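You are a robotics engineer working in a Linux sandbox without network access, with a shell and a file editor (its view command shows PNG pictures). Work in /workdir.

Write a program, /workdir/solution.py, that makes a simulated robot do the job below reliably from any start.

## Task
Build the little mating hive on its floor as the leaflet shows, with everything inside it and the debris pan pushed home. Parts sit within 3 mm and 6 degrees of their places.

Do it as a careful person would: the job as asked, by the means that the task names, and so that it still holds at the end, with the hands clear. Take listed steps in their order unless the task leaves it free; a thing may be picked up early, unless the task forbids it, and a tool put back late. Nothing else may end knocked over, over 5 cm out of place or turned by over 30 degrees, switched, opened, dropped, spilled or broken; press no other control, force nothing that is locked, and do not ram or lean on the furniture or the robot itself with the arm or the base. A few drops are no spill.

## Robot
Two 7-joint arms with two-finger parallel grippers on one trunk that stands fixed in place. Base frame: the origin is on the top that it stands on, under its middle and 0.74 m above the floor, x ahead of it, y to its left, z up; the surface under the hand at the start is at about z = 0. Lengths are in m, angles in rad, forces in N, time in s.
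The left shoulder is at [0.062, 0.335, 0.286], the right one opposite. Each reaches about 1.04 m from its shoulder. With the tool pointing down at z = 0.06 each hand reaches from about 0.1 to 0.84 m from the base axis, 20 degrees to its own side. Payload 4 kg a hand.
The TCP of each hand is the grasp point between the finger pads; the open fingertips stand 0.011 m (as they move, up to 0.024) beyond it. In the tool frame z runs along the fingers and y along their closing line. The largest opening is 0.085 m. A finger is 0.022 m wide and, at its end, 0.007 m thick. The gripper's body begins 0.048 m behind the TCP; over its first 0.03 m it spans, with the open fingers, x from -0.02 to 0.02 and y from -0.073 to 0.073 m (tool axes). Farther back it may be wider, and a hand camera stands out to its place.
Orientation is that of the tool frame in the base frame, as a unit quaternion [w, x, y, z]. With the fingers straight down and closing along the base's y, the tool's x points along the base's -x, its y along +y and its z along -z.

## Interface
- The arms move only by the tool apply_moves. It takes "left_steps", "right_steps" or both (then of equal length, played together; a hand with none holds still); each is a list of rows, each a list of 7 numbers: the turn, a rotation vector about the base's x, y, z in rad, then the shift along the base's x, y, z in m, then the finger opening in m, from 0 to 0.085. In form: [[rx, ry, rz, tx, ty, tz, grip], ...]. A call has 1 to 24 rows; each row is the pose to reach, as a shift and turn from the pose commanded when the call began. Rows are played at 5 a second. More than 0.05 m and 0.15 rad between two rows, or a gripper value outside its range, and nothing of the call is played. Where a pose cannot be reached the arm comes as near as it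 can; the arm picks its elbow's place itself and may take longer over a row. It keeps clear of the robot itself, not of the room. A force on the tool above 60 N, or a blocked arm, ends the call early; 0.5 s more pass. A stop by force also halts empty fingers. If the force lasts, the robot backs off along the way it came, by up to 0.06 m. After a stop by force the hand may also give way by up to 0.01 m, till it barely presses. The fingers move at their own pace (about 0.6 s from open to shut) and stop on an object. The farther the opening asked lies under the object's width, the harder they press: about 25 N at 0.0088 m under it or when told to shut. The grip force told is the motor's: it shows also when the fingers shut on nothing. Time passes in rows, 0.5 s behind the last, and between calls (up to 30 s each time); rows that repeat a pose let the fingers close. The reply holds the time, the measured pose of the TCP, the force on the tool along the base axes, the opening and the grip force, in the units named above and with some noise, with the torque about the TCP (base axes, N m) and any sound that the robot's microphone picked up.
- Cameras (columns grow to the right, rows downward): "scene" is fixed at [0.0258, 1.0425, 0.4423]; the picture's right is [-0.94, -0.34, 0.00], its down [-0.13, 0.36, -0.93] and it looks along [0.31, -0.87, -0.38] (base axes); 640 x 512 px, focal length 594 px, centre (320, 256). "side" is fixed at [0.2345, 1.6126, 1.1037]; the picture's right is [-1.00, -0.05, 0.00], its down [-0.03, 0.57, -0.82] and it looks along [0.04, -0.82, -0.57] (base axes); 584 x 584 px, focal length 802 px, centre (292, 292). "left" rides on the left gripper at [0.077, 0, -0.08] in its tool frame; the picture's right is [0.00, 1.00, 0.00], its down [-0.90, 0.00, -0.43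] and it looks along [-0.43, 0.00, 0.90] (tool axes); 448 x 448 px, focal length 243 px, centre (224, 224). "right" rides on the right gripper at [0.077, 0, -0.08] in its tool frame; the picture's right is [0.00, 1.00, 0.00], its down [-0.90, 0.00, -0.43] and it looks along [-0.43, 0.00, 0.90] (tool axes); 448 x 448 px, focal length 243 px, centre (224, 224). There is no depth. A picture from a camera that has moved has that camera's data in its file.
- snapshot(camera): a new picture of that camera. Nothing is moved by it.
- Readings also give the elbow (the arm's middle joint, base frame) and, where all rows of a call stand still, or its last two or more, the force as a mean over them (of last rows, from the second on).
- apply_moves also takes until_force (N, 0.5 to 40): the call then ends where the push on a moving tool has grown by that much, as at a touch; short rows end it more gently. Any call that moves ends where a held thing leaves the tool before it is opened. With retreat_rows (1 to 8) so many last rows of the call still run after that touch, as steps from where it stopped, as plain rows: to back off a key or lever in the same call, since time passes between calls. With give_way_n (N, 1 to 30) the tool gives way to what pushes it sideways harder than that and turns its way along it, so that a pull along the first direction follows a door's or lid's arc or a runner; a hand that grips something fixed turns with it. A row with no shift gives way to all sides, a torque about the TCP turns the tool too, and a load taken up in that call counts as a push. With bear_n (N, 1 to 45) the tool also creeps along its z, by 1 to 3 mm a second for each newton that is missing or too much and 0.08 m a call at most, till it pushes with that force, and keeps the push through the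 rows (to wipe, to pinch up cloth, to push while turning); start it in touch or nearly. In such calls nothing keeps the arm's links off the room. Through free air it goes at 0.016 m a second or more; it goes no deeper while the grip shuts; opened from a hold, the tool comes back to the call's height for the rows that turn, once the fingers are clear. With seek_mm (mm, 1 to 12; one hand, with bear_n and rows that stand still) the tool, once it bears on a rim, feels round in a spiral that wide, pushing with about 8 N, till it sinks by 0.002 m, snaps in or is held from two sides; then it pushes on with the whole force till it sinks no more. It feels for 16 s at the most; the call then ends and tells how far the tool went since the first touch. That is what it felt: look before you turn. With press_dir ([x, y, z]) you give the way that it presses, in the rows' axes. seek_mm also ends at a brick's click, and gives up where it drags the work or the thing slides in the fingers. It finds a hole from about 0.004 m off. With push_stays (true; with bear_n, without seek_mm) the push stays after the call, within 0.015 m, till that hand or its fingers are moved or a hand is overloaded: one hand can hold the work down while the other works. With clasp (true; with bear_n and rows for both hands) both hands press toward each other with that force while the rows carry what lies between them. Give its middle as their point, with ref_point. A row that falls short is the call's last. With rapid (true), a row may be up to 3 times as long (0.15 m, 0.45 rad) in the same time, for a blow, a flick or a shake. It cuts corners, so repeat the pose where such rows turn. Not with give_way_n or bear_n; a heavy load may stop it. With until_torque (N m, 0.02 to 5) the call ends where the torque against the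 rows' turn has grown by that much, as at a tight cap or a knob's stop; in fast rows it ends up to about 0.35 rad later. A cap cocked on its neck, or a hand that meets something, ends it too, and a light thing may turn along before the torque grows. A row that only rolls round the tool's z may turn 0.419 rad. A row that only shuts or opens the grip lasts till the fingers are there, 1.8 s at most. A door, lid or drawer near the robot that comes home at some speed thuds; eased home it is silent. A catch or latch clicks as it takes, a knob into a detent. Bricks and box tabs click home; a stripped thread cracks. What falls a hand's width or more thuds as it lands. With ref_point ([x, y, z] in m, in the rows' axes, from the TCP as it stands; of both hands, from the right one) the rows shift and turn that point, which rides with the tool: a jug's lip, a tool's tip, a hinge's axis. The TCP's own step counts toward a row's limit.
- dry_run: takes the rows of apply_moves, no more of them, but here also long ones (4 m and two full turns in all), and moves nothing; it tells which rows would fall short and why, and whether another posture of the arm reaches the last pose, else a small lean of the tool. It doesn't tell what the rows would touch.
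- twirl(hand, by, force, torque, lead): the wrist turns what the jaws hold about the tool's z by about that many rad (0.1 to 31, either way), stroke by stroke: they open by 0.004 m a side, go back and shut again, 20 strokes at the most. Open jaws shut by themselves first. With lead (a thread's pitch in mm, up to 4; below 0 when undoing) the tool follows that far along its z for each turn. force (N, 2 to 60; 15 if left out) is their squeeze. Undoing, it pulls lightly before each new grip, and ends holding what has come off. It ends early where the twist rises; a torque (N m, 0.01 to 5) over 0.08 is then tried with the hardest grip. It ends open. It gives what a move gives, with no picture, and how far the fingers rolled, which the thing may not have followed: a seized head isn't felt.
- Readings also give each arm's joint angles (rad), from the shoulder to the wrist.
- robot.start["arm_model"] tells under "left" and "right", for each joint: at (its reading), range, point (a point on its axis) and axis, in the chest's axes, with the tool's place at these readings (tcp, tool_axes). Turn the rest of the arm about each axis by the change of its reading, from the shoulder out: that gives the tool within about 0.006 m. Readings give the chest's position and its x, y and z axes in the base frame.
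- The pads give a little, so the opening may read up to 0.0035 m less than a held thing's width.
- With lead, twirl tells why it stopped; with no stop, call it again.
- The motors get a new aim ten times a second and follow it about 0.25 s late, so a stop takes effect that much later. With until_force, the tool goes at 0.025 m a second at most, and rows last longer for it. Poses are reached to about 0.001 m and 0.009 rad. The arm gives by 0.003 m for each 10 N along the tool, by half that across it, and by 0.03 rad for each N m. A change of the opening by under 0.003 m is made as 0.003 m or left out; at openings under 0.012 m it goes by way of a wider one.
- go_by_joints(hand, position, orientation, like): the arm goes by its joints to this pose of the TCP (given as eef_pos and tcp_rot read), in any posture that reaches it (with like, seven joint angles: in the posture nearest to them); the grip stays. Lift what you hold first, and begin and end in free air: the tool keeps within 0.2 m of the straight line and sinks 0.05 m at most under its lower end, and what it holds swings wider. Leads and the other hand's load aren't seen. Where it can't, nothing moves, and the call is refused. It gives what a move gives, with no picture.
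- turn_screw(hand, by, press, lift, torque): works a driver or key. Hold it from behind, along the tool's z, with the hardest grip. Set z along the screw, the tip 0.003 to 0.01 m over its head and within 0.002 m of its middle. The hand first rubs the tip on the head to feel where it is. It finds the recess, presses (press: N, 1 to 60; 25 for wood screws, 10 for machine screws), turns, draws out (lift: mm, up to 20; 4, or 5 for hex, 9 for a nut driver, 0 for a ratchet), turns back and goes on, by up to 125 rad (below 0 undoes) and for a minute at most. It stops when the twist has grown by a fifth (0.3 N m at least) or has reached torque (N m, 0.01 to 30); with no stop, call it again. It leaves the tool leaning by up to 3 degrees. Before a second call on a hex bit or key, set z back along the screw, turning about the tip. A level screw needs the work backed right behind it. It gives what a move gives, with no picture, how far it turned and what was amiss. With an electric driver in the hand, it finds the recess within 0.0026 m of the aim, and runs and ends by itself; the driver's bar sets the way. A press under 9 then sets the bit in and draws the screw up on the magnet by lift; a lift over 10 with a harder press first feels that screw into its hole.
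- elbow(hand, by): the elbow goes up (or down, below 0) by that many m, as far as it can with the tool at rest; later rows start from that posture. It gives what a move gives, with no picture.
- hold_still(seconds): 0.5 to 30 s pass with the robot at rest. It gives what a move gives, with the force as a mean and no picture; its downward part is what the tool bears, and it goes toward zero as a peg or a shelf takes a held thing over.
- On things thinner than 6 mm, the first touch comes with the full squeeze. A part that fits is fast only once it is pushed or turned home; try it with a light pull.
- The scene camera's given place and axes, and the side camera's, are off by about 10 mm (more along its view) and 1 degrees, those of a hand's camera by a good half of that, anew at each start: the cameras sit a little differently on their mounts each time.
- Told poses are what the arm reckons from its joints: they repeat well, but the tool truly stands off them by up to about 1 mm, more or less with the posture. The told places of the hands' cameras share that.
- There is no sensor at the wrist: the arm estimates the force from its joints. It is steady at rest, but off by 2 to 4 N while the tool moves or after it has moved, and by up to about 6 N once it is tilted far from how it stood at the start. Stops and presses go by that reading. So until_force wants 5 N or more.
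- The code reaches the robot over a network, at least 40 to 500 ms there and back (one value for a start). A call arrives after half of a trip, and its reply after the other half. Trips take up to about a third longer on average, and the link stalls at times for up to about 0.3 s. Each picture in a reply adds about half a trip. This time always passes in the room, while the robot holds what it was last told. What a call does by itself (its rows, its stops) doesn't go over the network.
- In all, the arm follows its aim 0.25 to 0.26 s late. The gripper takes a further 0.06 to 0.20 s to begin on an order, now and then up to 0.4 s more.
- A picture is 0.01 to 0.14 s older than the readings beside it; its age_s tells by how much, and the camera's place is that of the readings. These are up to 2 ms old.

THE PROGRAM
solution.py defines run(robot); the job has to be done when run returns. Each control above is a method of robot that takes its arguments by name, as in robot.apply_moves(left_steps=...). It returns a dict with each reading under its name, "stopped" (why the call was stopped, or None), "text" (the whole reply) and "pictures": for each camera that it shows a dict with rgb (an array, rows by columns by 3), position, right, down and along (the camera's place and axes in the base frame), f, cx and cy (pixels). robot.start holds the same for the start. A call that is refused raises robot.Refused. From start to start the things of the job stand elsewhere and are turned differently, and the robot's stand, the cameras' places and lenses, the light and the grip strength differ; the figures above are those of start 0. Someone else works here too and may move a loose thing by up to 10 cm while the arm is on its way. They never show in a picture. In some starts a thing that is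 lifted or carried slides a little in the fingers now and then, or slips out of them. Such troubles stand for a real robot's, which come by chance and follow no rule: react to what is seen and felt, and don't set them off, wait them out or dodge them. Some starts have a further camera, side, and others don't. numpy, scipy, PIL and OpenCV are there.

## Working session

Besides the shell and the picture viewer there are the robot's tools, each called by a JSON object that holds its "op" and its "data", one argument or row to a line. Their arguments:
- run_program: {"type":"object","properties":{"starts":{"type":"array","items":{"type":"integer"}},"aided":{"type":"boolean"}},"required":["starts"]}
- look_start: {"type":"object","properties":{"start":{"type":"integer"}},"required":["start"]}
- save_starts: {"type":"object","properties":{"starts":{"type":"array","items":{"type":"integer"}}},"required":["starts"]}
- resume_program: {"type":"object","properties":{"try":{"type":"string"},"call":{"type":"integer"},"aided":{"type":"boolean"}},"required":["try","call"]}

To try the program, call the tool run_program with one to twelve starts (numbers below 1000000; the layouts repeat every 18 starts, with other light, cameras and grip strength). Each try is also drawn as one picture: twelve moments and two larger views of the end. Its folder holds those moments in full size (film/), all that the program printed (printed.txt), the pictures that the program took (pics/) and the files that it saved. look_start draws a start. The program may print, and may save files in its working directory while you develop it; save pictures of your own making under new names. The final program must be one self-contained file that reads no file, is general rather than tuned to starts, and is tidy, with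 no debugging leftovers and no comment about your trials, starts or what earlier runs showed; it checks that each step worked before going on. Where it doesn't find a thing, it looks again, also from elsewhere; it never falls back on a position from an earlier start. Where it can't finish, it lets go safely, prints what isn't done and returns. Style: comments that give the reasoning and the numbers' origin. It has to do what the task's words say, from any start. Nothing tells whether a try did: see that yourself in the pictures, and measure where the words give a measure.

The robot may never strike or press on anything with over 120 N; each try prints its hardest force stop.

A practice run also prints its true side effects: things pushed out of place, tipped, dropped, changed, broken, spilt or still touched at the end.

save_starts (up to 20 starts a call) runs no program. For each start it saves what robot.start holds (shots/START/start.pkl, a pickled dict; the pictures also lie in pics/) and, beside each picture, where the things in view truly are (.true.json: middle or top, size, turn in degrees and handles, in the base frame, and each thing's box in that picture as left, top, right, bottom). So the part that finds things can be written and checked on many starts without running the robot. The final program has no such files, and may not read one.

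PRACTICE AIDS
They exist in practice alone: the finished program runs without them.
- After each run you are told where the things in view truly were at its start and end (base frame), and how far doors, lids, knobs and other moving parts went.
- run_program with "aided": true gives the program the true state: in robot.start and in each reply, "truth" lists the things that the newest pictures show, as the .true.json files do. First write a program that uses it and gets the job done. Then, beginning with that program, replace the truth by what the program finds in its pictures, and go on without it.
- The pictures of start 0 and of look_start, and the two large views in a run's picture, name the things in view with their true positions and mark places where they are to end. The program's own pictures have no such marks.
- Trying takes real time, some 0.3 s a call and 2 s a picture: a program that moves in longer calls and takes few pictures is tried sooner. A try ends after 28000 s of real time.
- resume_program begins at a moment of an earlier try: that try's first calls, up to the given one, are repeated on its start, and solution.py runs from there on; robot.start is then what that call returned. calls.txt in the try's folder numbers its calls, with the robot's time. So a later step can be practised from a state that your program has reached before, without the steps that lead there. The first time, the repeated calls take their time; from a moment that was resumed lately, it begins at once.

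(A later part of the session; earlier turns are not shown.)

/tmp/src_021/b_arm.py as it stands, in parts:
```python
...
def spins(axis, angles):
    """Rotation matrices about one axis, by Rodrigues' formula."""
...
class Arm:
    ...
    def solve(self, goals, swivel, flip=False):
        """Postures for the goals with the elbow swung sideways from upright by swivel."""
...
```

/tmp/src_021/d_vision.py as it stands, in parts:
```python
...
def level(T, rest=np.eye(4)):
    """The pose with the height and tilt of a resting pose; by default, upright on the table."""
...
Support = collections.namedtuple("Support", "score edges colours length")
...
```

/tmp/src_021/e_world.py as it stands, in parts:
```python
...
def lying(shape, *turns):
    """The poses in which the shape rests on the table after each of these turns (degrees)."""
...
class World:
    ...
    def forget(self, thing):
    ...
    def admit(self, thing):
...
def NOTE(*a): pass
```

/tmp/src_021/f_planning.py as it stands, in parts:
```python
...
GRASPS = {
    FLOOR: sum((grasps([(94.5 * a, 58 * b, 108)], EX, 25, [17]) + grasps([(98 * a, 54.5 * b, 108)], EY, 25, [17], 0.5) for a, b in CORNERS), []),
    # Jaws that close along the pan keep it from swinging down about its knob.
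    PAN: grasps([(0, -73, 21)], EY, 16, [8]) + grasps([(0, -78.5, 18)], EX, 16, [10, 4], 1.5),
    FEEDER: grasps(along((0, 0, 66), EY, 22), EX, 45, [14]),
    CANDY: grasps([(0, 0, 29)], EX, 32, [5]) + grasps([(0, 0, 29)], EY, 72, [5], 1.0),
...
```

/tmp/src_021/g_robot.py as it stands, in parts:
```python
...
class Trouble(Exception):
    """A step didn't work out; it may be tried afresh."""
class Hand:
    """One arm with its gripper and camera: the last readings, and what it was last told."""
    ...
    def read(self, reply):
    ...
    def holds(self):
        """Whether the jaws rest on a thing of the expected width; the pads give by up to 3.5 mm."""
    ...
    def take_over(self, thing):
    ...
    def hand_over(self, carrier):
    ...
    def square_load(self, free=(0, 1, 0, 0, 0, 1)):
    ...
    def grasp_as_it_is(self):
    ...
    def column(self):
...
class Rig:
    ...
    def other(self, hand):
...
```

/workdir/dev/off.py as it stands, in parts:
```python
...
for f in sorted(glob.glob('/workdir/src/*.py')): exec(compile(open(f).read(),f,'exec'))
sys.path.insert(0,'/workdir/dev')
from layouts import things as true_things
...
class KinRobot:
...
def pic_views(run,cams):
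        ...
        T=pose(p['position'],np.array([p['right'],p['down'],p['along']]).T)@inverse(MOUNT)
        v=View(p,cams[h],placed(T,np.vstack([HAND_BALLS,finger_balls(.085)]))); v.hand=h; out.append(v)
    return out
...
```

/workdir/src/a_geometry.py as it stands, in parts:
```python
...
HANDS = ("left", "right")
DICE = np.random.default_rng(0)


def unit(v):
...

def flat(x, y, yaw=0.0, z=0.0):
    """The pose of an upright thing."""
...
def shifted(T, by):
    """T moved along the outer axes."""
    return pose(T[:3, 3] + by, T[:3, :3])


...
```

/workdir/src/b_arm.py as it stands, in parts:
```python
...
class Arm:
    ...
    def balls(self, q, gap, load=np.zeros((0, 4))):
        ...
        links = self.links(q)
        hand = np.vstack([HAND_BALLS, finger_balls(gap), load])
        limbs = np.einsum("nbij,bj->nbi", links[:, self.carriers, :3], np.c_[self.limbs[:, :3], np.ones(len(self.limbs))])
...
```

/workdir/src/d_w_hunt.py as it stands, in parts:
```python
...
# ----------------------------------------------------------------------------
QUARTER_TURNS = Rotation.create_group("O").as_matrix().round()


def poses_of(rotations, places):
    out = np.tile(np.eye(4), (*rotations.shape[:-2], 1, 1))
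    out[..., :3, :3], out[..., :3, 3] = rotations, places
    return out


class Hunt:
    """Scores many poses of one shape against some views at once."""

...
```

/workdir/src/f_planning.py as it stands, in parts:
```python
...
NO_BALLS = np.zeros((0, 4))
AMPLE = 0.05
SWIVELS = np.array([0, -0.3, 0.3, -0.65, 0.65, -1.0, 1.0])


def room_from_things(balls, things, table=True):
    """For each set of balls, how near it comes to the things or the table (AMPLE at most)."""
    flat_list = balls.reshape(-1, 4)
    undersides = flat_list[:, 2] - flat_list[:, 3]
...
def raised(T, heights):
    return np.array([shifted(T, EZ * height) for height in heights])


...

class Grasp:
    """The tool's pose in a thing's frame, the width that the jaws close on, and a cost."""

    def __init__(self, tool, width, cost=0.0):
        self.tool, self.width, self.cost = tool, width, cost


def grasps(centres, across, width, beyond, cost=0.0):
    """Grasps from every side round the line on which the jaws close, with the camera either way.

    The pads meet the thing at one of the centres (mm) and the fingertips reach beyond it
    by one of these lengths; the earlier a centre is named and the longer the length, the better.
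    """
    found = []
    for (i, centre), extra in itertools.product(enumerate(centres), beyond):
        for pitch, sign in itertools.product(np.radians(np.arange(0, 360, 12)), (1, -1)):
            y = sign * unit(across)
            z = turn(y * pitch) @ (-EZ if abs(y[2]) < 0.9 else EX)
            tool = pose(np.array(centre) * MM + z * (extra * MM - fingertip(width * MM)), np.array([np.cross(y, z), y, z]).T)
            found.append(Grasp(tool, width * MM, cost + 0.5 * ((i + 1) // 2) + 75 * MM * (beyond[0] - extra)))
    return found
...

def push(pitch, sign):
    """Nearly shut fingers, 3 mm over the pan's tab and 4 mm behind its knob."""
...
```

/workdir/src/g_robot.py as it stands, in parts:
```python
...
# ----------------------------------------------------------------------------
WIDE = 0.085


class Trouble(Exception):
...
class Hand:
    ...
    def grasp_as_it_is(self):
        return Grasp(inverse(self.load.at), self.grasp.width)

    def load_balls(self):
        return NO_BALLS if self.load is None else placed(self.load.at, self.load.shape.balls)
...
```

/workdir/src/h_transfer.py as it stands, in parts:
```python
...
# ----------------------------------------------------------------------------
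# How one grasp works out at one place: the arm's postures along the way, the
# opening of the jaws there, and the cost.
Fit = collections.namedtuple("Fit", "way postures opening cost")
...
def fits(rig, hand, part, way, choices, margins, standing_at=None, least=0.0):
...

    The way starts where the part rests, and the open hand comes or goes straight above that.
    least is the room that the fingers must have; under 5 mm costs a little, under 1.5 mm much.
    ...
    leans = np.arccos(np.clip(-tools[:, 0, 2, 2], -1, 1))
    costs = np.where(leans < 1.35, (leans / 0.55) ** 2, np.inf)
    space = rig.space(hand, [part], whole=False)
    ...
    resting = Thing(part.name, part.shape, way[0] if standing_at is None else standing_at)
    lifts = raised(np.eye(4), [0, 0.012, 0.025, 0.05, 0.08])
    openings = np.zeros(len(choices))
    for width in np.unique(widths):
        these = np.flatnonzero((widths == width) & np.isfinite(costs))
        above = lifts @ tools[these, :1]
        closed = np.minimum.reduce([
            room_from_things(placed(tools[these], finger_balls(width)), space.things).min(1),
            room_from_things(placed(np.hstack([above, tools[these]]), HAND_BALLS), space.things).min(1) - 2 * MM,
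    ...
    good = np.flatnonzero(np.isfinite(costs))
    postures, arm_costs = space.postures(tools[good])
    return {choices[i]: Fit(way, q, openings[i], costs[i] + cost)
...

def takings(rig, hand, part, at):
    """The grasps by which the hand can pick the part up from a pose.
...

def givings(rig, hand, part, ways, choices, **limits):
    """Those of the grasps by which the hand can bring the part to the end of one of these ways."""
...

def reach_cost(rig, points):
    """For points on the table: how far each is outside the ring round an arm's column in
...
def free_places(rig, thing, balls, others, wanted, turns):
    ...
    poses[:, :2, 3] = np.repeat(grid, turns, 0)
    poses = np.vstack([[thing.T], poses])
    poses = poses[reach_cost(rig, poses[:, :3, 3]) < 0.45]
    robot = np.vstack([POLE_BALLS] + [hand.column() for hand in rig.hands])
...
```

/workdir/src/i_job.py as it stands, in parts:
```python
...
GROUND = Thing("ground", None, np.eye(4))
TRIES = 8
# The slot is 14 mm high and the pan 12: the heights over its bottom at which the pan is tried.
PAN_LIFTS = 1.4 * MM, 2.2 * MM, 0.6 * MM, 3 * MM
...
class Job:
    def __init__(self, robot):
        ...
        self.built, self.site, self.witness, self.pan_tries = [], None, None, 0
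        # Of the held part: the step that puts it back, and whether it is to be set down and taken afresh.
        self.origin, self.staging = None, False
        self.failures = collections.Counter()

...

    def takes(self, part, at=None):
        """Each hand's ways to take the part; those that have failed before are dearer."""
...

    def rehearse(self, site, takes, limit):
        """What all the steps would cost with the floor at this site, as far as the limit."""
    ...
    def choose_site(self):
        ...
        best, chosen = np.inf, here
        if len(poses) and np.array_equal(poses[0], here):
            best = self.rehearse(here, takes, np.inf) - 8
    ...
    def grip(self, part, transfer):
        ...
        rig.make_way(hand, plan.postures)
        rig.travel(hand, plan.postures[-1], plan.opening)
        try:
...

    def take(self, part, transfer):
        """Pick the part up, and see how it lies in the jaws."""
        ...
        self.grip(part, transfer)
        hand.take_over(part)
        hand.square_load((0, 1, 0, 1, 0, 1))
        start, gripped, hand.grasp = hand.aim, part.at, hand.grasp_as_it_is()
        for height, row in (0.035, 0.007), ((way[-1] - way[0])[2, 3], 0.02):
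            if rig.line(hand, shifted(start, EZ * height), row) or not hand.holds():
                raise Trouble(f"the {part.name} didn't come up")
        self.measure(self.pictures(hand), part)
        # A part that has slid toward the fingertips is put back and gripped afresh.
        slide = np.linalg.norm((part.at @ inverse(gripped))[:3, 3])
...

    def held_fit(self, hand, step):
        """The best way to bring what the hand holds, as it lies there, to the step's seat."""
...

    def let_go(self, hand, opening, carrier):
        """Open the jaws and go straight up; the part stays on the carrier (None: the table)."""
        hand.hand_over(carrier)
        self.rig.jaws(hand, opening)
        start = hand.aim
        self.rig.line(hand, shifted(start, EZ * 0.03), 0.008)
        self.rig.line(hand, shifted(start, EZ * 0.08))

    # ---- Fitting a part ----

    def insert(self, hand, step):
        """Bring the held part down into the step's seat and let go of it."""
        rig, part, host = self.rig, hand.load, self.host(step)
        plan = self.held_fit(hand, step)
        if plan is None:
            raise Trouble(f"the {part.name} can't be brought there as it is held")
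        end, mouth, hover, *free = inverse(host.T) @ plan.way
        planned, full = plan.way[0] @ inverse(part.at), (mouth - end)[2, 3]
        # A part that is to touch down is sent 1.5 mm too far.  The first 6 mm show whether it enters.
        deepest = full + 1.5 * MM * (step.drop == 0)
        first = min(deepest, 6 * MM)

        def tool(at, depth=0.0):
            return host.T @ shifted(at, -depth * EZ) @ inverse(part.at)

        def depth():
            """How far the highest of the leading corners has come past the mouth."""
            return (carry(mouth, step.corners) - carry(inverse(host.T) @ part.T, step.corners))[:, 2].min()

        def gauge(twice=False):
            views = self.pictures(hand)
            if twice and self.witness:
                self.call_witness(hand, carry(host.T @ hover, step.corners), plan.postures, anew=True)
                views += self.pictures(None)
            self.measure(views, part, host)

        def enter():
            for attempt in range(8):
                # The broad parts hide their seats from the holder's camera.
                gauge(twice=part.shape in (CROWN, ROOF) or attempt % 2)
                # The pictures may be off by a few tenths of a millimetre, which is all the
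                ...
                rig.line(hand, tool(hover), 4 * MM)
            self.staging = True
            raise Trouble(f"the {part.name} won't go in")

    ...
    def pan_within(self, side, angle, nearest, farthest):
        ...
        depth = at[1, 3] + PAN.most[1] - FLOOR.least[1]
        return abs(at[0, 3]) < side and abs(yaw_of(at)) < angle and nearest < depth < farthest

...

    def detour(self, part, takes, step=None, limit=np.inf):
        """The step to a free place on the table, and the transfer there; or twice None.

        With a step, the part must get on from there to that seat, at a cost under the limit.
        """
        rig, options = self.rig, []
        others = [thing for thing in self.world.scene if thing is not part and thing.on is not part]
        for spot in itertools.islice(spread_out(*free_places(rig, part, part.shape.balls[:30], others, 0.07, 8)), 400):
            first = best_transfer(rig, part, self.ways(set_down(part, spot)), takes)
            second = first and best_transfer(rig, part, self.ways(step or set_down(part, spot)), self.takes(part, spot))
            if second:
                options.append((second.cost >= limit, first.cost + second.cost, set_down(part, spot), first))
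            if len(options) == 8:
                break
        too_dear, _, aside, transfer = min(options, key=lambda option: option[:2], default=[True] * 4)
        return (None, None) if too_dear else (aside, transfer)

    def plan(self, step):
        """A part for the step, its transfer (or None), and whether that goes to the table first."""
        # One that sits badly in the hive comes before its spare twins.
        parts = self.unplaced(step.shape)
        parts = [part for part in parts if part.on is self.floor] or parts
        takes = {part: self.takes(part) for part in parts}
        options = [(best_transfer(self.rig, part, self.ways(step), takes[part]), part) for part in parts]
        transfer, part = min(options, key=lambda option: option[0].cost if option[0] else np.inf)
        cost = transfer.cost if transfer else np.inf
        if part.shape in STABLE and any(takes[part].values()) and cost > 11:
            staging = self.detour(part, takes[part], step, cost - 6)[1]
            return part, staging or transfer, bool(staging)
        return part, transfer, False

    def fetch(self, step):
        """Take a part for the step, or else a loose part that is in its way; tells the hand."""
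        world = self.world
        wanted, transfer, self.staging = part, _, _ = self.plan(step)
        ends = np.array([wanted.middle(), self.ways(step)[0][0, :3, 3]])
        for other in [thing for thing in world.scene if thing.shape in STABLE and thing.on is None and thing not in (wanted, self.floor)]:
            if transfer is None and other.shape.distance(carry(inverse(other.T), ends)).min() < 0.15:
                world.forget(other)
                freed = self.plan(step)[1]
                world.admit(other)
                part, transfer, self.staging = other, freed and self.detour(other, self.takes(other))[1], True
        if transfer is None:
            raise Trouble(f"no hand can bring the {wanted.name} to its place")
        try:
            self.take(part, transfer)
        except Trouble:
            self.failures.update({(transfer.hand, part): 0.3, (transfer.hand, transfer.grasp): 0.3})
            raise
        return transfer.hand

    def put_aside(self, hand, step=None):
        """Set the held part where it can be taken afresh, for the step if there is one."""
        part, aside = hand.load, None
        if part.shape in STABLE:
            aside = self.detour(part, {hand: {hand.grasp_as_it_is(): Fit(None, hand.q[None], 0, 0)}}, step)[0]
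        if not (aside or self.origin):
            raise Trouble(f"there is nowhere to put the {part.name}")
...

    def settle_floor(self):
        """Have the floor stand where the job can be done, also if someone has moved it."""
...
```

```bash
cd /workdir && git mv 2>/dev/null; mv src/d_w_hunt.py src/dd_hunt.py; cat > dev/ed.py <<'E'
import os
def path(f): return '/workdir/src/'+[x for x in os.listdir('/workdir/src') if x.split('_')[0]==f][0]
def sub(f,a,b):
    f=path(f); s=open(f).read(); assert s.count(a)==1,(f,s.count(a),a); open(f,'w').write(s.replace(a,b))
def cut(f,a,b,new):
    """replace from a up to (not including) b"""
    f=path(f); s=open(f).read(); assert s.count(a)==1,(f,s.count(a),a); i=s.index(a); j=s.index(b,i+1) if b else len(s); open(f,'w').write(s[:i]+new+s[j:])
E
ls src; LC_ALL=C ls src; cat dev/kin.py
cat > /tmp/e1.py <<'E'
import sys; sys.path.insert(0,'/workdir/dev')
from ed import *
cut('dd','QUARTER_TURNS = Rot','class Hunt','')
sub('a','''DICE = np.random.default_rng(0)
''','''DICE = np.random.default_rng(0)
QUARTER_TURNS = Rotation.create_group("O").as_matrix().round()
''')
sub('a','''def flat(x, y''','''def poses_of(rotations, places):
    """A stack of poses."""
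    out = np.tile(np.eye(4), (*rotations.shape[:-2], 1, 1))
    out[..., :3, :3], out[..., :3, 3] = rotations, places
    return out


def flat(x, y''')
sub('a','''    """T moved along the outer axes."""
    return pose(T[:3, 3] + by, T[:3, :3])
''','''    """T moved along the outer axes; either may be a stack."""
    shift = np.zeros((*np.shape(by)[:-1], 4, 4))
    shift[..., :3, 3] = by
    return T + shift
''')
sub('f','''    return np.array([shifted(T, EZ * height) for height in heights])
''','''    return shifted(T, np.outer(heights, EZ))
''')
cut('f','class Grasp:','def grasps(','''class Grasp:
    """The tool's pose in a thing's frame, the width that the jaws close on, a cost, and
    whether the open jaws come and go straight along the fingers rather than from above."""

    def __init__(self, tool, width, cost=0.0, straight=False):
        self.tool, self.width, self.cost, self.straight = tool, width, cost, straight


def way_off(tools, straight):
    """The direction in which the open jaws leave: always in the pads' plane, and the more
    along the fingers the more level that lies."""
    y, z = tools[..., :3, 1], tools[..., :3, 2]
    return unit(np.where(np.array(straight)[..., None], -z, EZ - y[..., 2:] * y - abs(y[..., 2:]) * z))


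def open_hand(gap):
    return np.vstack([HAND_BALLS, finger_balls(min(gap, WIDE))])


''')
sub('g','''WIDE = 0.085

''','')
sub('f','''AMPLE = 0.05
''','''AMPLE = 0.05
WIDE = 0.085
''')
sub('b','hand = np.vstack([HAND_BALLS, finger_balls(gap), load])','hand = np.vstack([open_hand(gap), load])')
sub('f','''def push(pitch, sign):''','''def bite(shape, tools, width):
    """For each tool pose in the shape's frame: on how many square millimetres both pads lie on it."""
    x, back = np.mgrid[-10:11:2, 1:26:2].reshape(2, -1) * MM
    pads = np.array([np.c_[x, np.full(len(x), side * (width / 2 - 0.8 * MM)), fingertip(width) - back, 0 * x] for side in (1, -1)])
    points = placed(tools[:, None], pads.reshape(-1, 4))[..., :3]
    return 4 * (shape.distance(points.reshape(-1, 3)) == 0).reshape(len(tools), 2, -1).all(1).sum(1)


@functools.cache
def pinches(shape):
    """Grasps drawn at random on any two opposite faces, for a part that lies any way.

    They are the dearer the less of the pads is used and the farther the part's middle lies from them.
    """
    found, boxes = [], np.flatnonzero(~shape.round) if shape is not FLOOR else []
    alone = [Thing("part", shape, np.eye(4))]
    for i, j, axis in itertools.product(boxes, boxes, range(3)):
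        low, high = np.maximum(shape.low[i], shape.low[j]), np.minimum(shape.high[i], shape.high[j])
        width, across = shape.high[j, axis] - shape.low[i, axis], np.eye(3)[axis]
        low[axis] = high[axis] = shape.low[i, axis] + width / 2
        if not 0 < width < 0.075 or (high > low).sum() < 2:
            continue
        count = int(300 + 9000 * (high - low).sum())
        y = DICE.choice([1, -1], (count, 1)) * across
        z = spins(across, np.radians(15 * DICE.integers(24, size=count))) @ np.roll(across, 1)
        x = np.cross(y, z)
        tips = DICE.uniform(low, high, (count, 3)) + DICE.uniform(0, 12 * MM, (count, 1)) * z + DICE.normal(0, 4 * MM, (count, 1)) * x
        # The tips' corners stop 1.6 mm short of the far side, on which the part may be lying.
        beyond = (tips - shape.middle) * np.sign(z) + 11 * MM * abs(x) - shape.half + 1.6 * MM
        tips -= beyond.clip(0) * np.sign(z) * (abs(z) > 0.45)
        tools = poses_of(np.stack([x, y, z], 2), tips - fingertip(width) * z)
        room = np.minimum(room_from_things(placed(tools, finger_balls(width + 4 * MM)), alone, False),
                          room_from_things(placed(tools, open_hand(width + 8 * MM)[:len(HAND_BALLS)]), alone, False) - 3 * MM)
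        levers = np.linalg.norm(np.cross(tips - 6 * MM * z - shape.middle, y), axis=1)
        found += [Grasp(tool, width, 2 + max(0, 250 - area) / 60 + 25 * lever, True)
                  for tool, area, lever, free in zip(tools, bite(shape, tools, width), levers, room > MM) if free and area > 45]
    return found


def push(pitch, sign):''')
sub('f',"open_hand(width + 8 * MM)[:len(HAND_BALLS)]","HAND_BALLS")
sub('g','return Grasp(inverse(self.load.at), self.grasp.width)','return Grasp(inverse(self.load.at), self.grasp.width, 0, self.grasp.straight)')
# fits
sub('h','''# How one grasp works out at one place: the arm's postures along the way, the
# opening of the jaws there, and the cost.''','''# How one grasp works out at one place: the arm's postures (with the open hand drawn
# back, then along the way), the opening of the jaws there, and the cost.''')
sub('h','The way starts where the part rests, and the open hand comes or goes straight above that.','The way starts where the part rests; the open hand is drawn back from there as far as the way rises.')
sub('h','leans < 1.35,','leans < 1.75,')
sub('h','''    lifts = raised(np.eye(4), [0, 0.012, 0.025, 0.05, 0.08])
''','''    backs = np.array([0, 0.012, 0.025, 0.05, 0.08, (way[-1] - way[0])[2, 3]])
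    drawn_back = shifted(tools[:, :1], backs[:, None] * way_off(tools[:, 0], [grasp.straight for grasp in choices])[:, None])
''')
sub('h','above = lifts @ tools[these, :1]','above = drawn_back[these]')
sub('h','''        these = np.flatnonzero((widths == width) & np.isfinite(costs))
''','''        these = np.flatnonzero((widths == width) & np.isfinite(costs))
        if len(these) == 0:
            continue
''')
sub('h','postures, arm_costs = space.postures(tools[good])','postures, arm_costs = space.postures(np.hstack([drawn_back[good, -1:], tools[good]]))')
cut('h','def takings(','def givings(','''def takings(rig, hand, part, at, choices):
    """Those of the grasps by which the hand can pick the part up from a pose.

    It is lifted clear of everything (150 mm) if the arm reaches that far, else of the
    racks' pegs.  A light thing that lies at the end of the arm's reach may also be met
    askew, since the closing jaws square it up.
    """
    high = fits(rig, hand, part, raised(at, [0, 0.07, 0.15]), choices, TO_TAKE)
    rest = [grasp for grasp in choices if grasp not in high]
    tables = [(high, 0), (fits(rig, hand, part, raised(at, [0, 0.05]), rest, TO_TAKE), 0.8)]
    if part.shape in (BLOCK, CANDY) and not any(table for table, _ in tables):
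        for askew in np.linspace(-0.55, 0.55, 12):
            way = raised(pose(at[:3, 3], turn(EZ * askew) @ at[:3, :3]), [0, 0.05])
            tables.append((fits(rig, hand, part, way, GRASPS[part.shape], [(45 * MM, 0), (30 * MM, 0.3)], at), 1 + 4 * abs(askew)))
    return cheapest(tables)


''')
sub('h','''def reach_cost(''','''# From hand to hand: the jaws open this much wider than the part, and come and go along
# the fingers by these stages.  One such change is reckoned as dear as one by way of the table.
PASSING_MARGIN = 14 * MM
PASSING_BACKS = shifted(np.eye(4), -np.outer([0, 0.02, 0.045, 0.08], EZ))
PASSING_COST = 7


def relays(shape, held, choices):
    """Those of the grasps by which a second hand can take a part out of the held grasp, each with its cost."""
    def balls(grasps):
        return np.array([placed(grasp.tool @ PASSING_BACKS, open_hand(grasp.width + PASSING_MARGIN)) for grasp in grasps])

    # Hands that point within 60 degrees of the same way are in each other's way.
    choices = [grasp for grasp in choices if grasp.tool[:3, 2] @ held.tool[:3, 2] < 0.5]
    if not choices:
        return {}
    coming, going = balls(choices), balls([held])[0]
    rooms = np.minimum(room_from_balls(coming, going[0]).min(1), room_from_balls(coming[:, 0], going.reshape(-1, 4)))
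    free = room_from_things(coming, [Thing("part", shape, np.eye(4))], False).min(1) > MM
    return {grasp: PASSING_COST + grasp.cost + 200 * max(0, 0.03 - room)
            for grasp, room, clear in zip(choices, rooms, free) if clear and room > 8 * MM}


def onward(shape, held, theirs, mine=None):
    """Costs and grasps for the other hand, best first, that lead on from the held grasp to the
    seat: to one of their givings, or failing that to any pinch and back to one of mine."""
    options = [(cost + theirs[grasp].cost, grasp) for grasp, cost in relays(shape, held, theirs).items()]
    if mine and not options:
        between = relays(shape, held, DICE.permutation(pinches(shape))[:150])
        for grasp in sorted(between, key=between.get)[:15]:
            options += [(between[grasp] + cost, grasp) for cost, _ in onward(shape, grasp, mine)[:1]]
    return sorted(options, key=lambda option: option[0])


def meeting(rig, hand, grasp):
    """Postures, as near and as drawn back, for the hand and for the other one that is to take its load by this grasp; or None.

    The part is shown high over the table between the arms, with no hand pointing upward
    or toward its own shoulder, and hanging so that it has little cause to swing between any pads.
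    """
    part, hands, count = hand.load, (hand, rig.other(hand)), 4000
    R = Rotation.random(count, DICE).as_matrix()
    middles = DICE.uniform([0.28, -0.15, 0.28], [0.52, 0.15, 0.42], (count, 3))
    tools = poses_of(R, middles - R @ part.shape.middle) @ np.array([inverse(part.at), grasp.tool])[:, None]
    costs = 0.5 * np.arccos(R[:, 2] @ part.T[2, :3])
    for one, T in zip(hands, tools):
        outward, lever = unit((middles - one.arm.shoulder) * [1, 1, 0]), middles - T[:, :3, 3]
        costs += 2 * (T[:, 2, 2] + 0.4).clip(0) + (0.3 - (T[:, :3, 2] * outward).sum(1)).clip(0) + 40 * abs(np.cross(lever, T[:, :3, 1])[:, 2])
    tools, costs, postures = tools[:, np.argsort(costs)[:120]], np.sort(costs)[:120], []
    for one, T in zip(hands, tools):
        q, arm_costs = rig.space(one, [part], whole=False).postures(T[:, None] @ PASSING_BACKS[[0, -1]], hand_too=True)
        costs += arm_costs
        postures.append(q)
    for i in np.argsort(costs)[:np.isfinite(costs).sum()]:
        first, second = (one.arm.balls(q[i], WIDE / 2) for one, q in zip(hands, postures))
        limbs = len(hand.arm.limbs)
        if min(room_from_balls(a[:, :limbs], b.reshape(-1, 4)).min() for a, b in ((first, second), (second, first))) > 0.03:
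            return postures[0][i], postures[1][i]
    return None


def reach_cost(''')
E
python3 /tmp/e1.py && cat > /tmp/t.py <<'E'
exec(open('/workdir/dev/off.py').read())
for n in 'PAN FEEDER CANDY END_WALL ENTRANCE_WALL SIDE_WALL EXCLUDER BLOCK FRAME CROWN CELL ROOF'.split():
    t=time.time(); p=pinches(globals()[n]); c=collections.Counter((round(g.width*1000,1),'xyz'[abs(g.tool[:3,1]).argmax()]) for g in p)
    print(n,len(GRASPS[globals()[n]]),len(p),'%.1fs'%(time.time()-t),' '.join('%s%s:%d'%(k[1],k[0],v) for k,v in c.items()))
E
python3 /tmp/t.py
```

```text
a_geometry.py
b_arm.py
c_shapes.py
d_vision.py
dd_hunt.py
e_world.py
f_planning.py
g_robot.py
h_transfer.py
i_job.py
a_geometry.py
b_arm.py
c_shapes.py
d_vision.py
dd_hunt.py
e_world.py
f_planning.py
g_robot.py
h_transfer.py
i_job.py
"""whole job on a kinematic robot with perfect knowledge: tests planning only"""
exec(open('/workdir/dev/off.py').read())
import traceback
V=len(sys.argv)>2
def NOTE(*a):
    if a[0] in('TROUBLE',) or (V and a[0] in ('TAKE','put down at')): print('   ',*['%.1f'%x if isinstance(x,float) else x for x in a if not (isinstance(x,np.ndarray) and x.ndim==2)],flush=True)
Job.survey=lambda s:None; Job.locate=lambda s,h,p:None; Job.measure=lambda s,*a,**k:Support(1,1,1,999); Job.pictures=lambda s,h:[]
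for L in eval(sys.argv[1]):
    W,_=true_world(L); r=KinRobot(pickle.load(open(f'/workdir/shots/{L}/start.pkl','rb'))); job=Job(r); job.world=job.rig.world=W; job.floor=W.floor; rig=job.rig
    for h in rig.hands:
        r.q[h.name]=h.arm.solve(pose((0.33,0.2*np.sign(h.arm.shoulder[1]),0.45),DOWN),0)[0][0]
    rig.call('hold_still',seconds=1)
    for h in rig.hands: h.aim=h.T
    Hand.holds=lambda s:True
    t0=time.time(); print('==',L,flush=True)
    try:
        job.build(); job.stand_back()
        print('   done calls',r.n,'sim %.0f cpu %.0f'%(r.t,time.time()-t0),flush=True)
    except Trouble as e: print('   GAVE UP',e,flush=True); savep(job,f'/tmp/kin{L}.pkl')
    except Exception: traceback.print_exc()
PAN 180 1836 4.2s z1.0:29 x1.0:693 z12.0:391 y1.0:650 x24.0:73
FEEDER 180 1556 2.9s x2.0:272 x45.0:1257 y2.0:27
CANDY 120 3288 0.1s x32.0:1211 y72.0:885 z34.0:1192
END_WALL 360 1322 0.1s y8.0:1322
ENTRANCE_WALL 360 2143 0.5s y8.0:2101 x30.5:42
SIDE_WALL 360 2639 1.7s y8.0:2583 x12.3:10 x45.2:17 x12.7:7 x45.8:10 x12.8:12
EXCLUDER 360 1795 0.4s x6.0:829 z8.0:24 x4.0:942
BLOCK 960 2351 0.1s x12.0:952 y50.0:582 z24.0:817
FRAME 540 2506 1.8s x18.0:852 z8.0:115 x12.0:1534 y6.0:1 z5.5:2 x2.0:2
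CROWN 840 2471 1.5s z6.0:449 z22.0:1438 x14.0:584
CELL 720 0 0.0s 
ROOF 480 1449 1.5s z37.0:1137 x60.0:135 y14.0:177
```

```bash
cd /workdir && cat > /tmp/e2.py <<'E'
import sys; sys.path.insert(0,'/workdir/dev')
from ed import *
sub('f','''        count = int(300 + 9000 * (high - low).sum())
''','')
sub('f','''    alone = [Thing("part", shape, np.eye(4))]
''','''    alone, count = [Thing("part", shape, np.eye(4))], 5000
''')
sub('f','DICE.normal(0, 4 * MM, (count, 1)) * x','DICE.uniform(-9 * MM, 9 * MM, (count, 1)) * x')
cut('f','        room = np.minimum(room_from_things(placed(tools, finger_balls(width + 4','    return found\n\n\ndef push','''        tools = tools[room_from_things(placed(tools, finger_balls(width + 4 * MM)), alone, False) > MM][:1200]
        tools = tools[room_from_things(placed(tools, HAND_BALLS), alone, False) > 4 * MM]
        areas, tips = bite(shape, tools, width), tools[:, :3, 3] + fingertip(width) * tools[:, :3, 2]
        costs = 2 + (250 - areas).clip(0) / 60 + 25 * np.linalg.norm(np.cross(tips - shape.middle, across), axis=1)
        found += [Grasp(tools[k], width, costs[k], True) for k in np.flatnonzero(areas > 45)[:int(120 + 4000 * (high - low).sum())]]
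''')
sub('f','.reshape(len(tools), 2, -1)','.reshape(-1, 2, len(x))')
sub('f','''    flat_list = balls.reshape(-1, 4)''','''    flat_list = balls.reshape(-1, 4)''')

# ---- job
sub('i','''        # Of the held part: the step that puts it back, and whether it is to be set down and taken afresh.
        self.origin, self.staging = None, False
''','''        # Of the held part: the step that puts it back, and by which way its grip is to be changed first.
        self.origin, self.staging = None, None
''')
sub('i','''TRIES = 8
''','''TRIES = 14
BY_TABLE, BY_HAND = "by way of the table", "from hand to hand"
''')
cut('i','    def takes(self, part, at=None)','    def rehearse','''    def takes(self, part, at=None, pinching=False):
        """Each hand's ways to take the part; those that have failed before are dearer."""
        choices = GRASPS[part.shape] + (pinches(part.shape) if pinching else [])
        return {hand: {grasp: found._replace(cost=found.cost + self.failures[hand, part] + self.failures[hand, grasp])
                       for grasp, found in takings(self.rig, hand, part, part.T if at is None else at, choices).items()}
                for hand in self.rig.hands}

''')
cut('i','''        rig.travel(hand, plan.postures[-1], plan.opening)''','''    def take(self''','''        rig.travel(hand, plan.postures[0], plan.opening)
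        start, off = hand.aim, way_off(plan.way[0] @ grasp.tool, grasp.straight)
        try:
            for back in (plan.way[-1] - plan.way[0])[2, 3], 0.04, 0:
                goal = shifted(part.T @ on_part, off * back)
                # Fingers that reach down to the table may touch it a little early.
                if rig.line(hand, goal, until_force=7):
                    if back or differ(hand.T, goal, 2.5 * MM, 0.05):
                        raise Trouble(f"the hand met something on its way to the {part.name}")
                    rig.line(hand, shifted(hand.aim, off * MM))
                if back:
                    self.locate(hand, part)
                    if differ(part.T, planned, 8 * MM, 0.12):
                        raise Trouble(f"the {part.name} has moved")
            self.close(hand, part, plan.opening)
        except Trouble:
            rig.line(hand, shifted(hand.aim, off * ((start - hand.aim)[:3, 3] @ off)))
            raise
        in_rack = part.on in (self.world.wall_rack, self.world.frame_rack)
        on_table = part.on is None and part.shape in STABLE and not differ(part.T, level(part.T), 2 * MM, 0.03)
        self.origin = set_down(part, part.at, part.on) if in_rack or on_table else None

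    def close(self, hand, part, opening):
        """Shut the jaws on the part; they open again if they don't find its width."""
        self.rig.jaws(hand, hand.grasp.width - SQUEEZE.get(part.shape, 10 * MM))
        NOTE("gap", hand.gap * 1000, "of", hand.grasp.width * 1000)
        if not hand.holds():
            self.rig.jaws(hand, opening)
            raise Trouble(f"the jaws missed the {part.name}")

''')
sub('i','''        hand.take_over(part)
        hand.square_load((0, 1, 0, 1, 0, 1))
        start, gripped, hand.grasp = hand.aim, part.at, hand.grasp_as_it_is()
''','''        hand.take_over(part)
        hand.square_load((0, 1, 0, 1, 0, 1))
        start, gripped, hand.grasp = hand.aim, part.at, hand.grasp_as_it_is()
        first_bite = hand.bite()
''')
cut('i','        # A part that has slid toward the fingertips','    def held_fit','''        NOTE("lifted", np.linalg.norm((part.at @ inverse(gripped))[:3, 3]) * 1000, np.degrees(apart(part.at, gripped)[1]), first_bite, hand.bite())
        # A part that has slid out to the last 5 mm of the pads is gripped afresh.
        if hand.bite() < min(110, first_bite / 2):
            if self.origin:
                self.insert(hand, self.origin)
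                raise Trouble(f"the {part.name} slid in the jaws")
            self.staging = self.staging or BY_TABLE

''')
sub('g','''    def load_balls(self):''','''    def bite(self):
        return bite(self.load.shape, inverse(self.load.at)[None], self.grasp.width)[0]

    def load_balls(self):''')
cut('i','    def let_go(self','    # ---- Fitting a part','''    def let_go(self, hand, opening, carrier):
        """Open the jaws and draw the hand back; the part stays on the carrier (None: the table)."""
        hand.hand_over(carrier)
        self.rig.jaws(hand, opening)
        start, off = hand.aim, way_off(hand.aim, hand.grasp.straight)
        self.rig.line(hand, shifted(start, off * 0.03), 0.008)
        self.rig.line(hand, shifted(start, off * 0.08))

    def givings(self, part, step):
        """Each hand's ways to bring the part to the step's seat."""
        return {hand: givings(self.rig, hand, part, self.ways(step), GRASPS[part.shape]) for hand in self.rig.hands}

    def pass_on(self, hand, step):
        """Let the other hand take the held part by a grasp that leads on to the step's seat; tells whether there is one."""
        rig, part, taker = self.rig, hand.load, self.rig.other(hand)
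        gives = self.givings(part, step)
        options = onward(part.shape, hand.grasp_as_it_is(), gives[taker], gives[hand])
        options.sort(key=lambda option: option[0] + self.failures[taker, option[1]])
        for _, grasp in options[:12:2]:
            postures = meeting(rig, hand, grasp)
            if postures:
                break
        else:
            return False
        NOTE("PASS", part.name, hand.name, grasp.tool[:3, 3] * 1000, grasp.tool[:3, 2], options[0][0])
        self.failures[taker, grasp] += 1
        rig.travel(hand, postures[0][0])
        self.witness, taker.grasp, opening = None, grasp, grasp.width + PASSING_MARGIN
        planned = part.T
        self.measure(self.pictures(hand), part)
        if differ(part.T, planned, 8 * MM, 0.12):
            raise Trouble(f"the {part.name} has shifted in the jaws")
        rig.travel(taker, postures[1][1], opening)
        start, self.witness = taker.aim, taker
        try:
            for back in PASSING_BACKS[[2, 0]]:
                self.measure(self.pictures(hand), part)
                if differ(part.T, planned, 10 * MM, 0.15) or rig.line(taker, part.T @ grasp.tool @ back, until_force=7):
                    raise Trouble(f"the {taker.name} hand can't get at the {part.name}")
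            self.close(taker, part, opening)
        except Trouble:
            rig.line(taker, start)
            raise
        hand.hand_over(None)
        taker.take_over(part)
        taker.square_load((0, 1, 0, 1, 0, 1))
        taker.grasp, self.witness, self.staging = taker.grasp_as_it_is(), hand, None
        rig.jaws(hand, hand.grasp.width + PASSING_MARGIN)
        rig.line(hand, hand.aim @ PASSING_BACKS[-1], 0.01)
        self.measure(self.pictures(taker), part)
        return True

''')
sub('i','''            self.staging = True
''','''            self.staging = BY_TABLE
''')
sub('i','''        return abs(at[0, 3]) < side and''','''        return at[2, 2] > 0.995 and at[2, 3] < 0.01 and abs(at[0, 3]) < side and''')
cut('i','    def plan(self, step)','    def settle_floor','''    def plan(self, step):
        """A part for the step, its transfer (or None), and by which way its grip is to be changed (or None)."""
        # One that sits badly in the hive comes first, then one that lies loose, perhaps on its twins.
        ranked = collections.defaultdict(list)
        for part in self.unplaced(step.shape):
            ranked[0 if part.on is self.floor else 1 if part.on is None else 2].append(part)
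        for _, parts in sorted(ranked.items()):
            best = np.inf, parts[0], None, None
            for pinching in False, True:
                for part in parts:
                    best = min([best, *self.options(step, part, self.takes(part, pinching=pinching), best[0])], key=lambda option: option[0])
                if best[0] < 18:
                    break
            if best[2]:
                break
        return best[1:]

    def options(self, step, part, takes, limit):
        """Costs, with what plan tells, for bringing the part to the step's seat: straight, or
        where that is dear or can't be done, by way of the table or the other hand."""
        direct = best_transfer(self.rig, part, self.ways(step), takes)
        if direct:
            limit = min(limit, direct.cost)
            yield direct.cost, part, direct, None
        if limit > 11 and part.shape in STABLE and any(takes.values()):
            cost, _, transfer = self.detour(part, takes, step, limit - 6)
            limit = min(limit, cost + 3)
            yield cost + 3, part, transfer, BY_TABLE
        if limit > 18 and any(takes.values()):
            gives = self.givings(part, step)
            for hand, take in takes.items():
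                for grasp in sorted(take, key=lambda grasp: grasp.cost + take[grasp].cost)[:60:3]:
                    for cost, _ in onward(part.shape, grasp, gives[self.rig.other(hand)], gives[hand])[:1]:
                        cost += grasp.cost + take[grasp].cost
                        yield cost, part, Transfer(hand, grasp, take[grasp], None, cost), BY_HAND

    def fetch(self, step):
        """Take a part for the step, or else a loose part that is in its way; tells the hand."""
        world = self.world
        wanted, transfer, self.staging = part, _, _ = self.plan(step)
        ends = np.array([wanted.middle(), self.ways(step)[0][0, :3, 3]])
        for other in [thing for thing in world.scene if thing.shape in STABLE and thing.on is None and thing not in (wanted, self.floor)]:
            if transfer is None and other.shape.distance(carry(inverse(other.T), ends)).min() < 0.15:
                world.forget(other)
                freed = self.plan(step)[1]
                world.admit(other)
                part, transfer, self.staging = other, freed and self.detour(other, self.takes(other))[2], BY_TABLE
        if transfer is None:
            raise Trouble(f"no hand can bring the {wanted.name} to its place")
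        try:
            self.take(part, transfer)
        except Trouble:
            self.failures.update({(transfer.hand, part): 0.3, (transfer.hand, transfer.grasp): 0.3})
            raise
        return transfer.hand

    def put_aside(self, hand, step=None):
        """Set the held part where it can be taken afresh, for the step if there is one; tells whether there is such a place."""
        part, aside = hand.load, None
        if part.shape in STABLE:
            aside = self.detour(part, {hand: {hand.grasp_as_it_is(): Fit(None, hand.q[None], 0, 0)}}, step)[1]
        aside = aside or self.origin and self.held_fit(hand, self.origin) and self.origin
        if aside:
            self.insert(hand, aside)
            self.locate(hand, part)
        return bool(aside)

    def deliver(self, step):
        """Bring a part to the step's seat, changing the grip on it where that is needed; tells the hand and the part."""
        for _ in range(5):
            hand = self.holder() or self.fetch(step)
            part = hand.load
            if not self.staging and self.held_fit(hand, step):
                self.insert(hand, step)
                return hand, part
            changes = [self.put_aside, self.pass_on][::1 if self.staging != BY_HAND and part.shape in STABLE else -1]
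            if not (any(change(hand, step) for change in changes) if part.shape is step.shape else self.put_aside(hand)):
                # With no other grip to be had, this one has to do.
                self.staging = None
        raise Trouble(f"no grip brings the {part.name} to its place")

''')
cut('i','    def detour(self','    def plan(self','''    def detour(self, part, takes, step=None, limit=np.inf):
        """The cost of a way by a free place on the table, the step to that place, and the transfer there.

        With a step, the part must get on from there to that seat, at a cost under the limit.
        """
        rig, options = self.rig, []
        others = [thing for thing in self.world.scene if thing is not part and thing.on is not part]
        for i, spot in enumerate(itertools.islice(spread_out(*free_places(rig, part, part.shape.balls[:30], others, 0.07, 8)), 400)):
            first = best_transfer(rig, part, self.ways(set_down(part, spot)), takes)
            second = first and best_transfer(rig, part, self.ways(step or set_down(part, spot)), self.takes(part, spot))
            if second:
                options.append((first.cost + second.cost if second.cost < limit else np.inf, set_down(part, spot), first))
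            if len(options) == 8:
                break
        return min([(np.inf, None, None), *options], key=lambda option: option[0])

''')
sub('i','for i, spot in enumerate(itertools.islice(spread_out(*free_places(rig, part, part.shape.balls[:30], others, 0.07, 8)), 400)):','for spot in itertools.islice(spread_out(*free_places(rig, part, part.shape.balls[:30], others, 0.07, 8)), 400):')
sub('h','''    poses = np.vstack([[thing.T], poses])
''','''    poses = np.vstack([[level(thing.T)], poses])
''')
sub('i','np.array_equal(poses[0], here)','not differ(poses[0], here, 2 * MM, 0.03)')
E
python3 /tmp/e2.py && python3 /tmp/t.py && grep -n "postures\[" src/i_job.py | cut -c1-170
```

```text
PAN 180 3205 2.3s z1.0:55 x1.0:1162 z12.0:352 y1.0:1395 x24.0:241
FEEDER 180 1713 1.0s x2.0:812 x45.0:772 y2.0:129
CANDY 120 1464 0.2s x32.0:544 y72.0:384 z34.0:536
END_WALL 360 807 0.1s y8.0:807
ENTRANCE_WALL 360 1739 0.5s y8.0:1339 x30.5:400
SIDE_WALL 360 2454 1.9s y8.0:1781 x12.3:113 x45.2:151 x12.7:119 x45.8:170 x12.8:120
EXCLUDER 360 1428 0.3s x6.0:648 z8.0:65 x4.0:715
BLOCK 960 1048 0.1s x12.0:416 y50.0:264 z24.0:368
FRAME 540 2357 0.7s x18.0:648 z8.0:308 x12.0:1364 y6.0:11 z5.5:3 x2.0:23
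CROWN 840 3720 0.7s z6.0:658 z22.0:1310 x14.0:1752
CELL 720 0 0.0s 
ROOF 480 1193 0.4s z37.0:497 x60.0:256 y14.0:440
270:        holder = hand.arm.balls(postures[len(postures) // 2], hand.gap)[0]
284:        rig.travel(hand, plan.postures[0], plan.opening)
365:        rig.travel(hand, postures[0][0])
371:        rig.travel(taker, postures[1][1], opening)
454:        rig.travel(hand, plan.postures[-1])
535:        plan, grasp, hand = min(options, key=lambda option: option[0].cost + np.linalg.norm((option[0].postures[-1] - option[2].q) * LEVERS))
539:        rig.travel(hand, plan.postures[-1])
```

```bash
cd /workdir && python3 - <<'E'
import sys; sys.path.insert(0,'/workdir/dev')
from ed import *
sub('i','''            changes = [self.put_aside, self.pass_on][::1 if self.staging != BY_HAND and part.shape in STABLE else -1]
''','''            by_table = self.staging == BY_TABLE if self.staging else part.shape in STABLE
            changes = (self.put_aside, self.pass_on) if by_table else (self.pass_on, self.put_aside)
''')
E
cat > dev/kin.py <<'E'
"""whole job on a kinematic robot with perfect knowledge: tests planning only; saves the job before each step"""
exec(open('/workdir/dev/off.py').read())
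import traceback
V=len(sys.argv)>2
def NOTE(*a):
    if a[0] in('TROUBLE','PASS') or (V and a[0] in ('TAKE','put down at')): print('   ',*['%.1f'%x if isinstance(x,float) else x for x in a if not (isinstance(x,np.ndarray))],flush=True)
Job.survey=lambda s:None; Job.locate=lambda s,h,p:None; Job.measure=lambda s,*a,**k:Support(1,1,1,999); Job.pictures=lambda s,h:[]
Hand.holds=lambda s:True
def kin_job(L):
    W,_=true_world(L); r=KinRobot(pickle.load(open(f'/workdir/shots/{L}/start.pkl','rb'))); job=Job(r); job.world=job.rig.world=W; job.floor=W.floor; rig=job.rig
    for h in rig.hands:
        r.q[h.name]=h.arm.solve(pose((0.33,0.2*np.sign(h.arm.shoulder[1]),0.45),DOWN),0)[0][0]
    rig.call('hold_still',seconds=1)
    for h in rig.hands: h.aim=h.T
    return job,r
if __name__=='__main__':
  os.makedirs('/tmp/kin',exist_ok=True)
  for L in eval(sys.argv[1]):
    job,r=kin_job(L); t0=time.time(); print('==',L,flush=True)
    try:
        for k,step in enumerate(STEPS):
            job.failures.clear(); savep(job,f'/tmp/kin/{L}_{k}.pkl')
            job.persist(job.place_pan) if k==0 else job.persist(job.place,step)
        job.stand_back()
        print('   done calls',r.n,'sim %.0f cpu %.0f'%(r.t,time.time()-t0),flush=True)
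    except Trouble as e: print('   GAVE UP',e,flush=True)
    except Exception: traceback.print_exc()
E
nproc; free -g | head -2; for s in "15,0" "3,1" "7,5" "11,9"; do timeout 560 python3 dev/kin.py "[$s]" > /tmp/k_${s/,/_}.txt 2>&1 & done; wait; cat /tmp/k_15_0.txt /tmp/k_3_1.txt /tmp/k_7_5.txt /tmp/k_11_9.txt | uniq -c | cut -c1-160
```

```text
2
               total        used        free      shared  buff/cache   available
Mem:               3           0           3           0           0           3
      1 == 15
      1     PASS entrance wall right 9.4
      1     TROUBLE no free route for the right arm
      1    done calls 381 sim 777 cpu 300
      1 == 0
      1    done calls 366 sim 730 cpu 161
      1 == 3
      1     TROUBLE no free route for the right arm
      1     TROUBLE no free route for the left arm
      3     TROUBLE no free route for the right arm
      1    done calls 372 sim 713 cpu 337
      1 == 1
      1    done calls 332 sim 707 cpu 146
      1 == 7
      1    done calls 364 sim 704 cpu 284
      1 == 5
      1    done calls 340 sim 692 cpu 193
      1 == 11
      1    done calls 388 sim 752 cpu 485
      1 == 9
```

```bash
cd /workdir && cat > dev/kf.py <<'E'
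"""planning for fallen parts: kf.py "[(layout, step, rest, seed)...]" """
import sys; _a=sys.argv; __name__='kf'
exec(open('/workdir/dev/kin.py').read())
LOG=[]
def NOTE(*a):
    if a[0]=='TROUBLE': LOG.append('!'+str(a[1])[:40])
    if a[0]=='PASS': LOG.append('pass(%.0f)'%a[-1])
    if a[0]=='TAKE': LOG.append('take(%s %s%.0f c%.0f)'%(a[2][0],'xyz'[abs(a[6]).argmax()],a[8],a[10]))
RESTK={'x':(90,0,0),'X':(-90,0,0),'y':(0,90,0),'Y':(0,-90,0),'u':(180,0,0),'c':(0,76,0),'f':(0,88,0),'0':(0,0,0)}
def fallen(L,k,rest,seed):
    job=loadp(f'/tmp/kin/{L}_{k}.pkl'); r=KinRobot(pickle.load(open(f'/workdir/shots/{L}/start.pkl','rb'))); job.rig.robot=r
    for h in job.rig.hands: r.q[h.name]=h.q; r.gap[h.name]=h.gap
    W=job.world; part=job.unplaced(STEPS[k].shape)[0]; part.fix_to(None); c=part.middle(); rng=np.random.default_rng(seed)
    R=lying(part.shape,RESTK[rest])[0]; others=[t for t in W.scene if t is not part]
    for i in range(3000):
        p=c[:2]+rng.normal(0,.04+i*1e-4,2); T=flat(*p,rng.uniform(0,6.3))@R; b=placed(T,part.shape.balls)
        if room_from_things(b,others,False)>0 and W.on_table(b[:,:2]).all() and min(room_from_balls(b,h.column()) for h in job.rig.hands)>0 and reach_cost(job.rig,T[:3,3])<.45: break
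    part.T=T
    return job,part
if len(_a)>1:
  for L,k,rest,seed in eval(_a[1]):
    job,part=fallen(L,k,rest,seed); LOG.clear(); t0=time.time(); TRIES=3; at=part.middle()
    try: job.persist(job.place,STEPS[k]); res='ok'
    except Trouble as e: res='GAVE UP'
    except Exception: res='EXC '+traceback.format_exc()[-600:]
    print((L,k,rest,seed),part.name,np.round(at[:2],2),res,'%.0fs'%(time.time()-t0),' '.join(LOG),flush=True)
E
C="[(1,'y'),(1,'x'),(1,'u'),(2,'x'),(2,'y'),(4,'x'),(5,'x'),(7,'y'),(8,'y'),(8,'x'),(9,'f'),(13,'c')]"
(timeout 570 python3 dev/kf.py "[(0,k,r,1) for k,r in $C]" > /tmp/f0.txt 2>&1 &  timeout 570 python3 dev/kf.py "[(5,k,r,2) for k,r in $C]" > /tmp/f1.txt 2>&1; wait); cat /tmp/f0.txt /tmp/f1.txt | cut -c1-260
```

```text
(0, 1, 'y', 1) feeder [ 0.43 -0.32] ok 5s take(l y26 c9)
(0, 1, 'x', 1) feeder [ 0.43 -0.32] ok 2s take(r x69 c6)
(0, 1, 'u', 1) feeder [ 0.43 -0.32] ok 4s take(r x69 c9) pass(7)
(0, 2, 'x', 1) candy [ 0.16 -0.37] ok 10s take(r x56 c4) take(l x56 c1)
(0, 2, 'y', 1) candy [ 0.16 -0.37] ok 24s take(r z58 c14) pass(10)
(0, 4, 'x', 1) entrance wall [0.1  0.17] ok 12s take(r x54 c14) pass(7)
(0, 5, 'x', 1) side wall [0.07 0.14] ok 12s take(r x36 c14) pass(7)
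(0, 7, 'y', 1) excluder [ 0.27 -0.4 ] GAVE UP 20s !no hand can bring the excluder to its pl !no hand can bring the excluder to its pl !no hand can bring the excluder to its pl
(0, 8, 'y', 1) entrance block [0.4  0.64] ok 13s take(l y74 c7)
(0, 8, 'x', 1) entrance block [0.4  0.64] ok 70s take(l x36 c4) take(r y74 c2)
(0, 9, 'f', 1) frame [ 0.21 -0.11] ok 14s take(l z32 c13) pass(8)
(0, 13, 'c', 1) queen cell [0.22 0.52] ok 2s take(l y46 c4)
(5, 1, 'y', 2) feeder [ 0.44 -0.42] ok 14s take(r y26 c8) take(l x69 c0)
(5, 1, 'x', 2) feeder [ 0.44 -0.42] ok 11s take(r x69 c7) take(l x69 c0)
(5, 1, 'u', 2) feeder [ 0.44 -0.42] ok 6s take(r x69 c9) pass(7)
(5, 2, 'x', 2) candy [ 0.08 -0.23] ok 17s take(l x77 c9) take(r x56 c1)
(5, 2, 'y', 2) candy [ 0.08 -0.23] ok 9s take(l y85 c11) pass(7)
(5, 4, 'x', 2) entrance wall [0.06 0.21] ok 8s take(r x54 c14) pass(7)
(5, 5, 'x', 2) side wall [0.39 0.11] ok 10s take(r x70 c17)
(5, 7, 'y', 2) excluder [ 0.15 -0.51] ok 6s take(r z32 c15) pass(7)
(5, 8, 'y', 2) entrance block [0.23 0.5 ] ok 36s take(r y74 c6) take(l y74 c2)
(5, 8, 'x', 2) entrance block [0.23 0.5 ] ok 58s take(r z48 c18) pass(12)
(5, 9, 'f', 2) frame [ 0.4  -0.31] ok 11s take(r y30 c13) pass(8)
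(5, 13, 'c', 2) queen cell [0.19 0.37] GAVE UP 3s !no hand can bring the queen cell to its  !no hand can bring the queen cell to its  !no hand can bring the queen cell to its 
```

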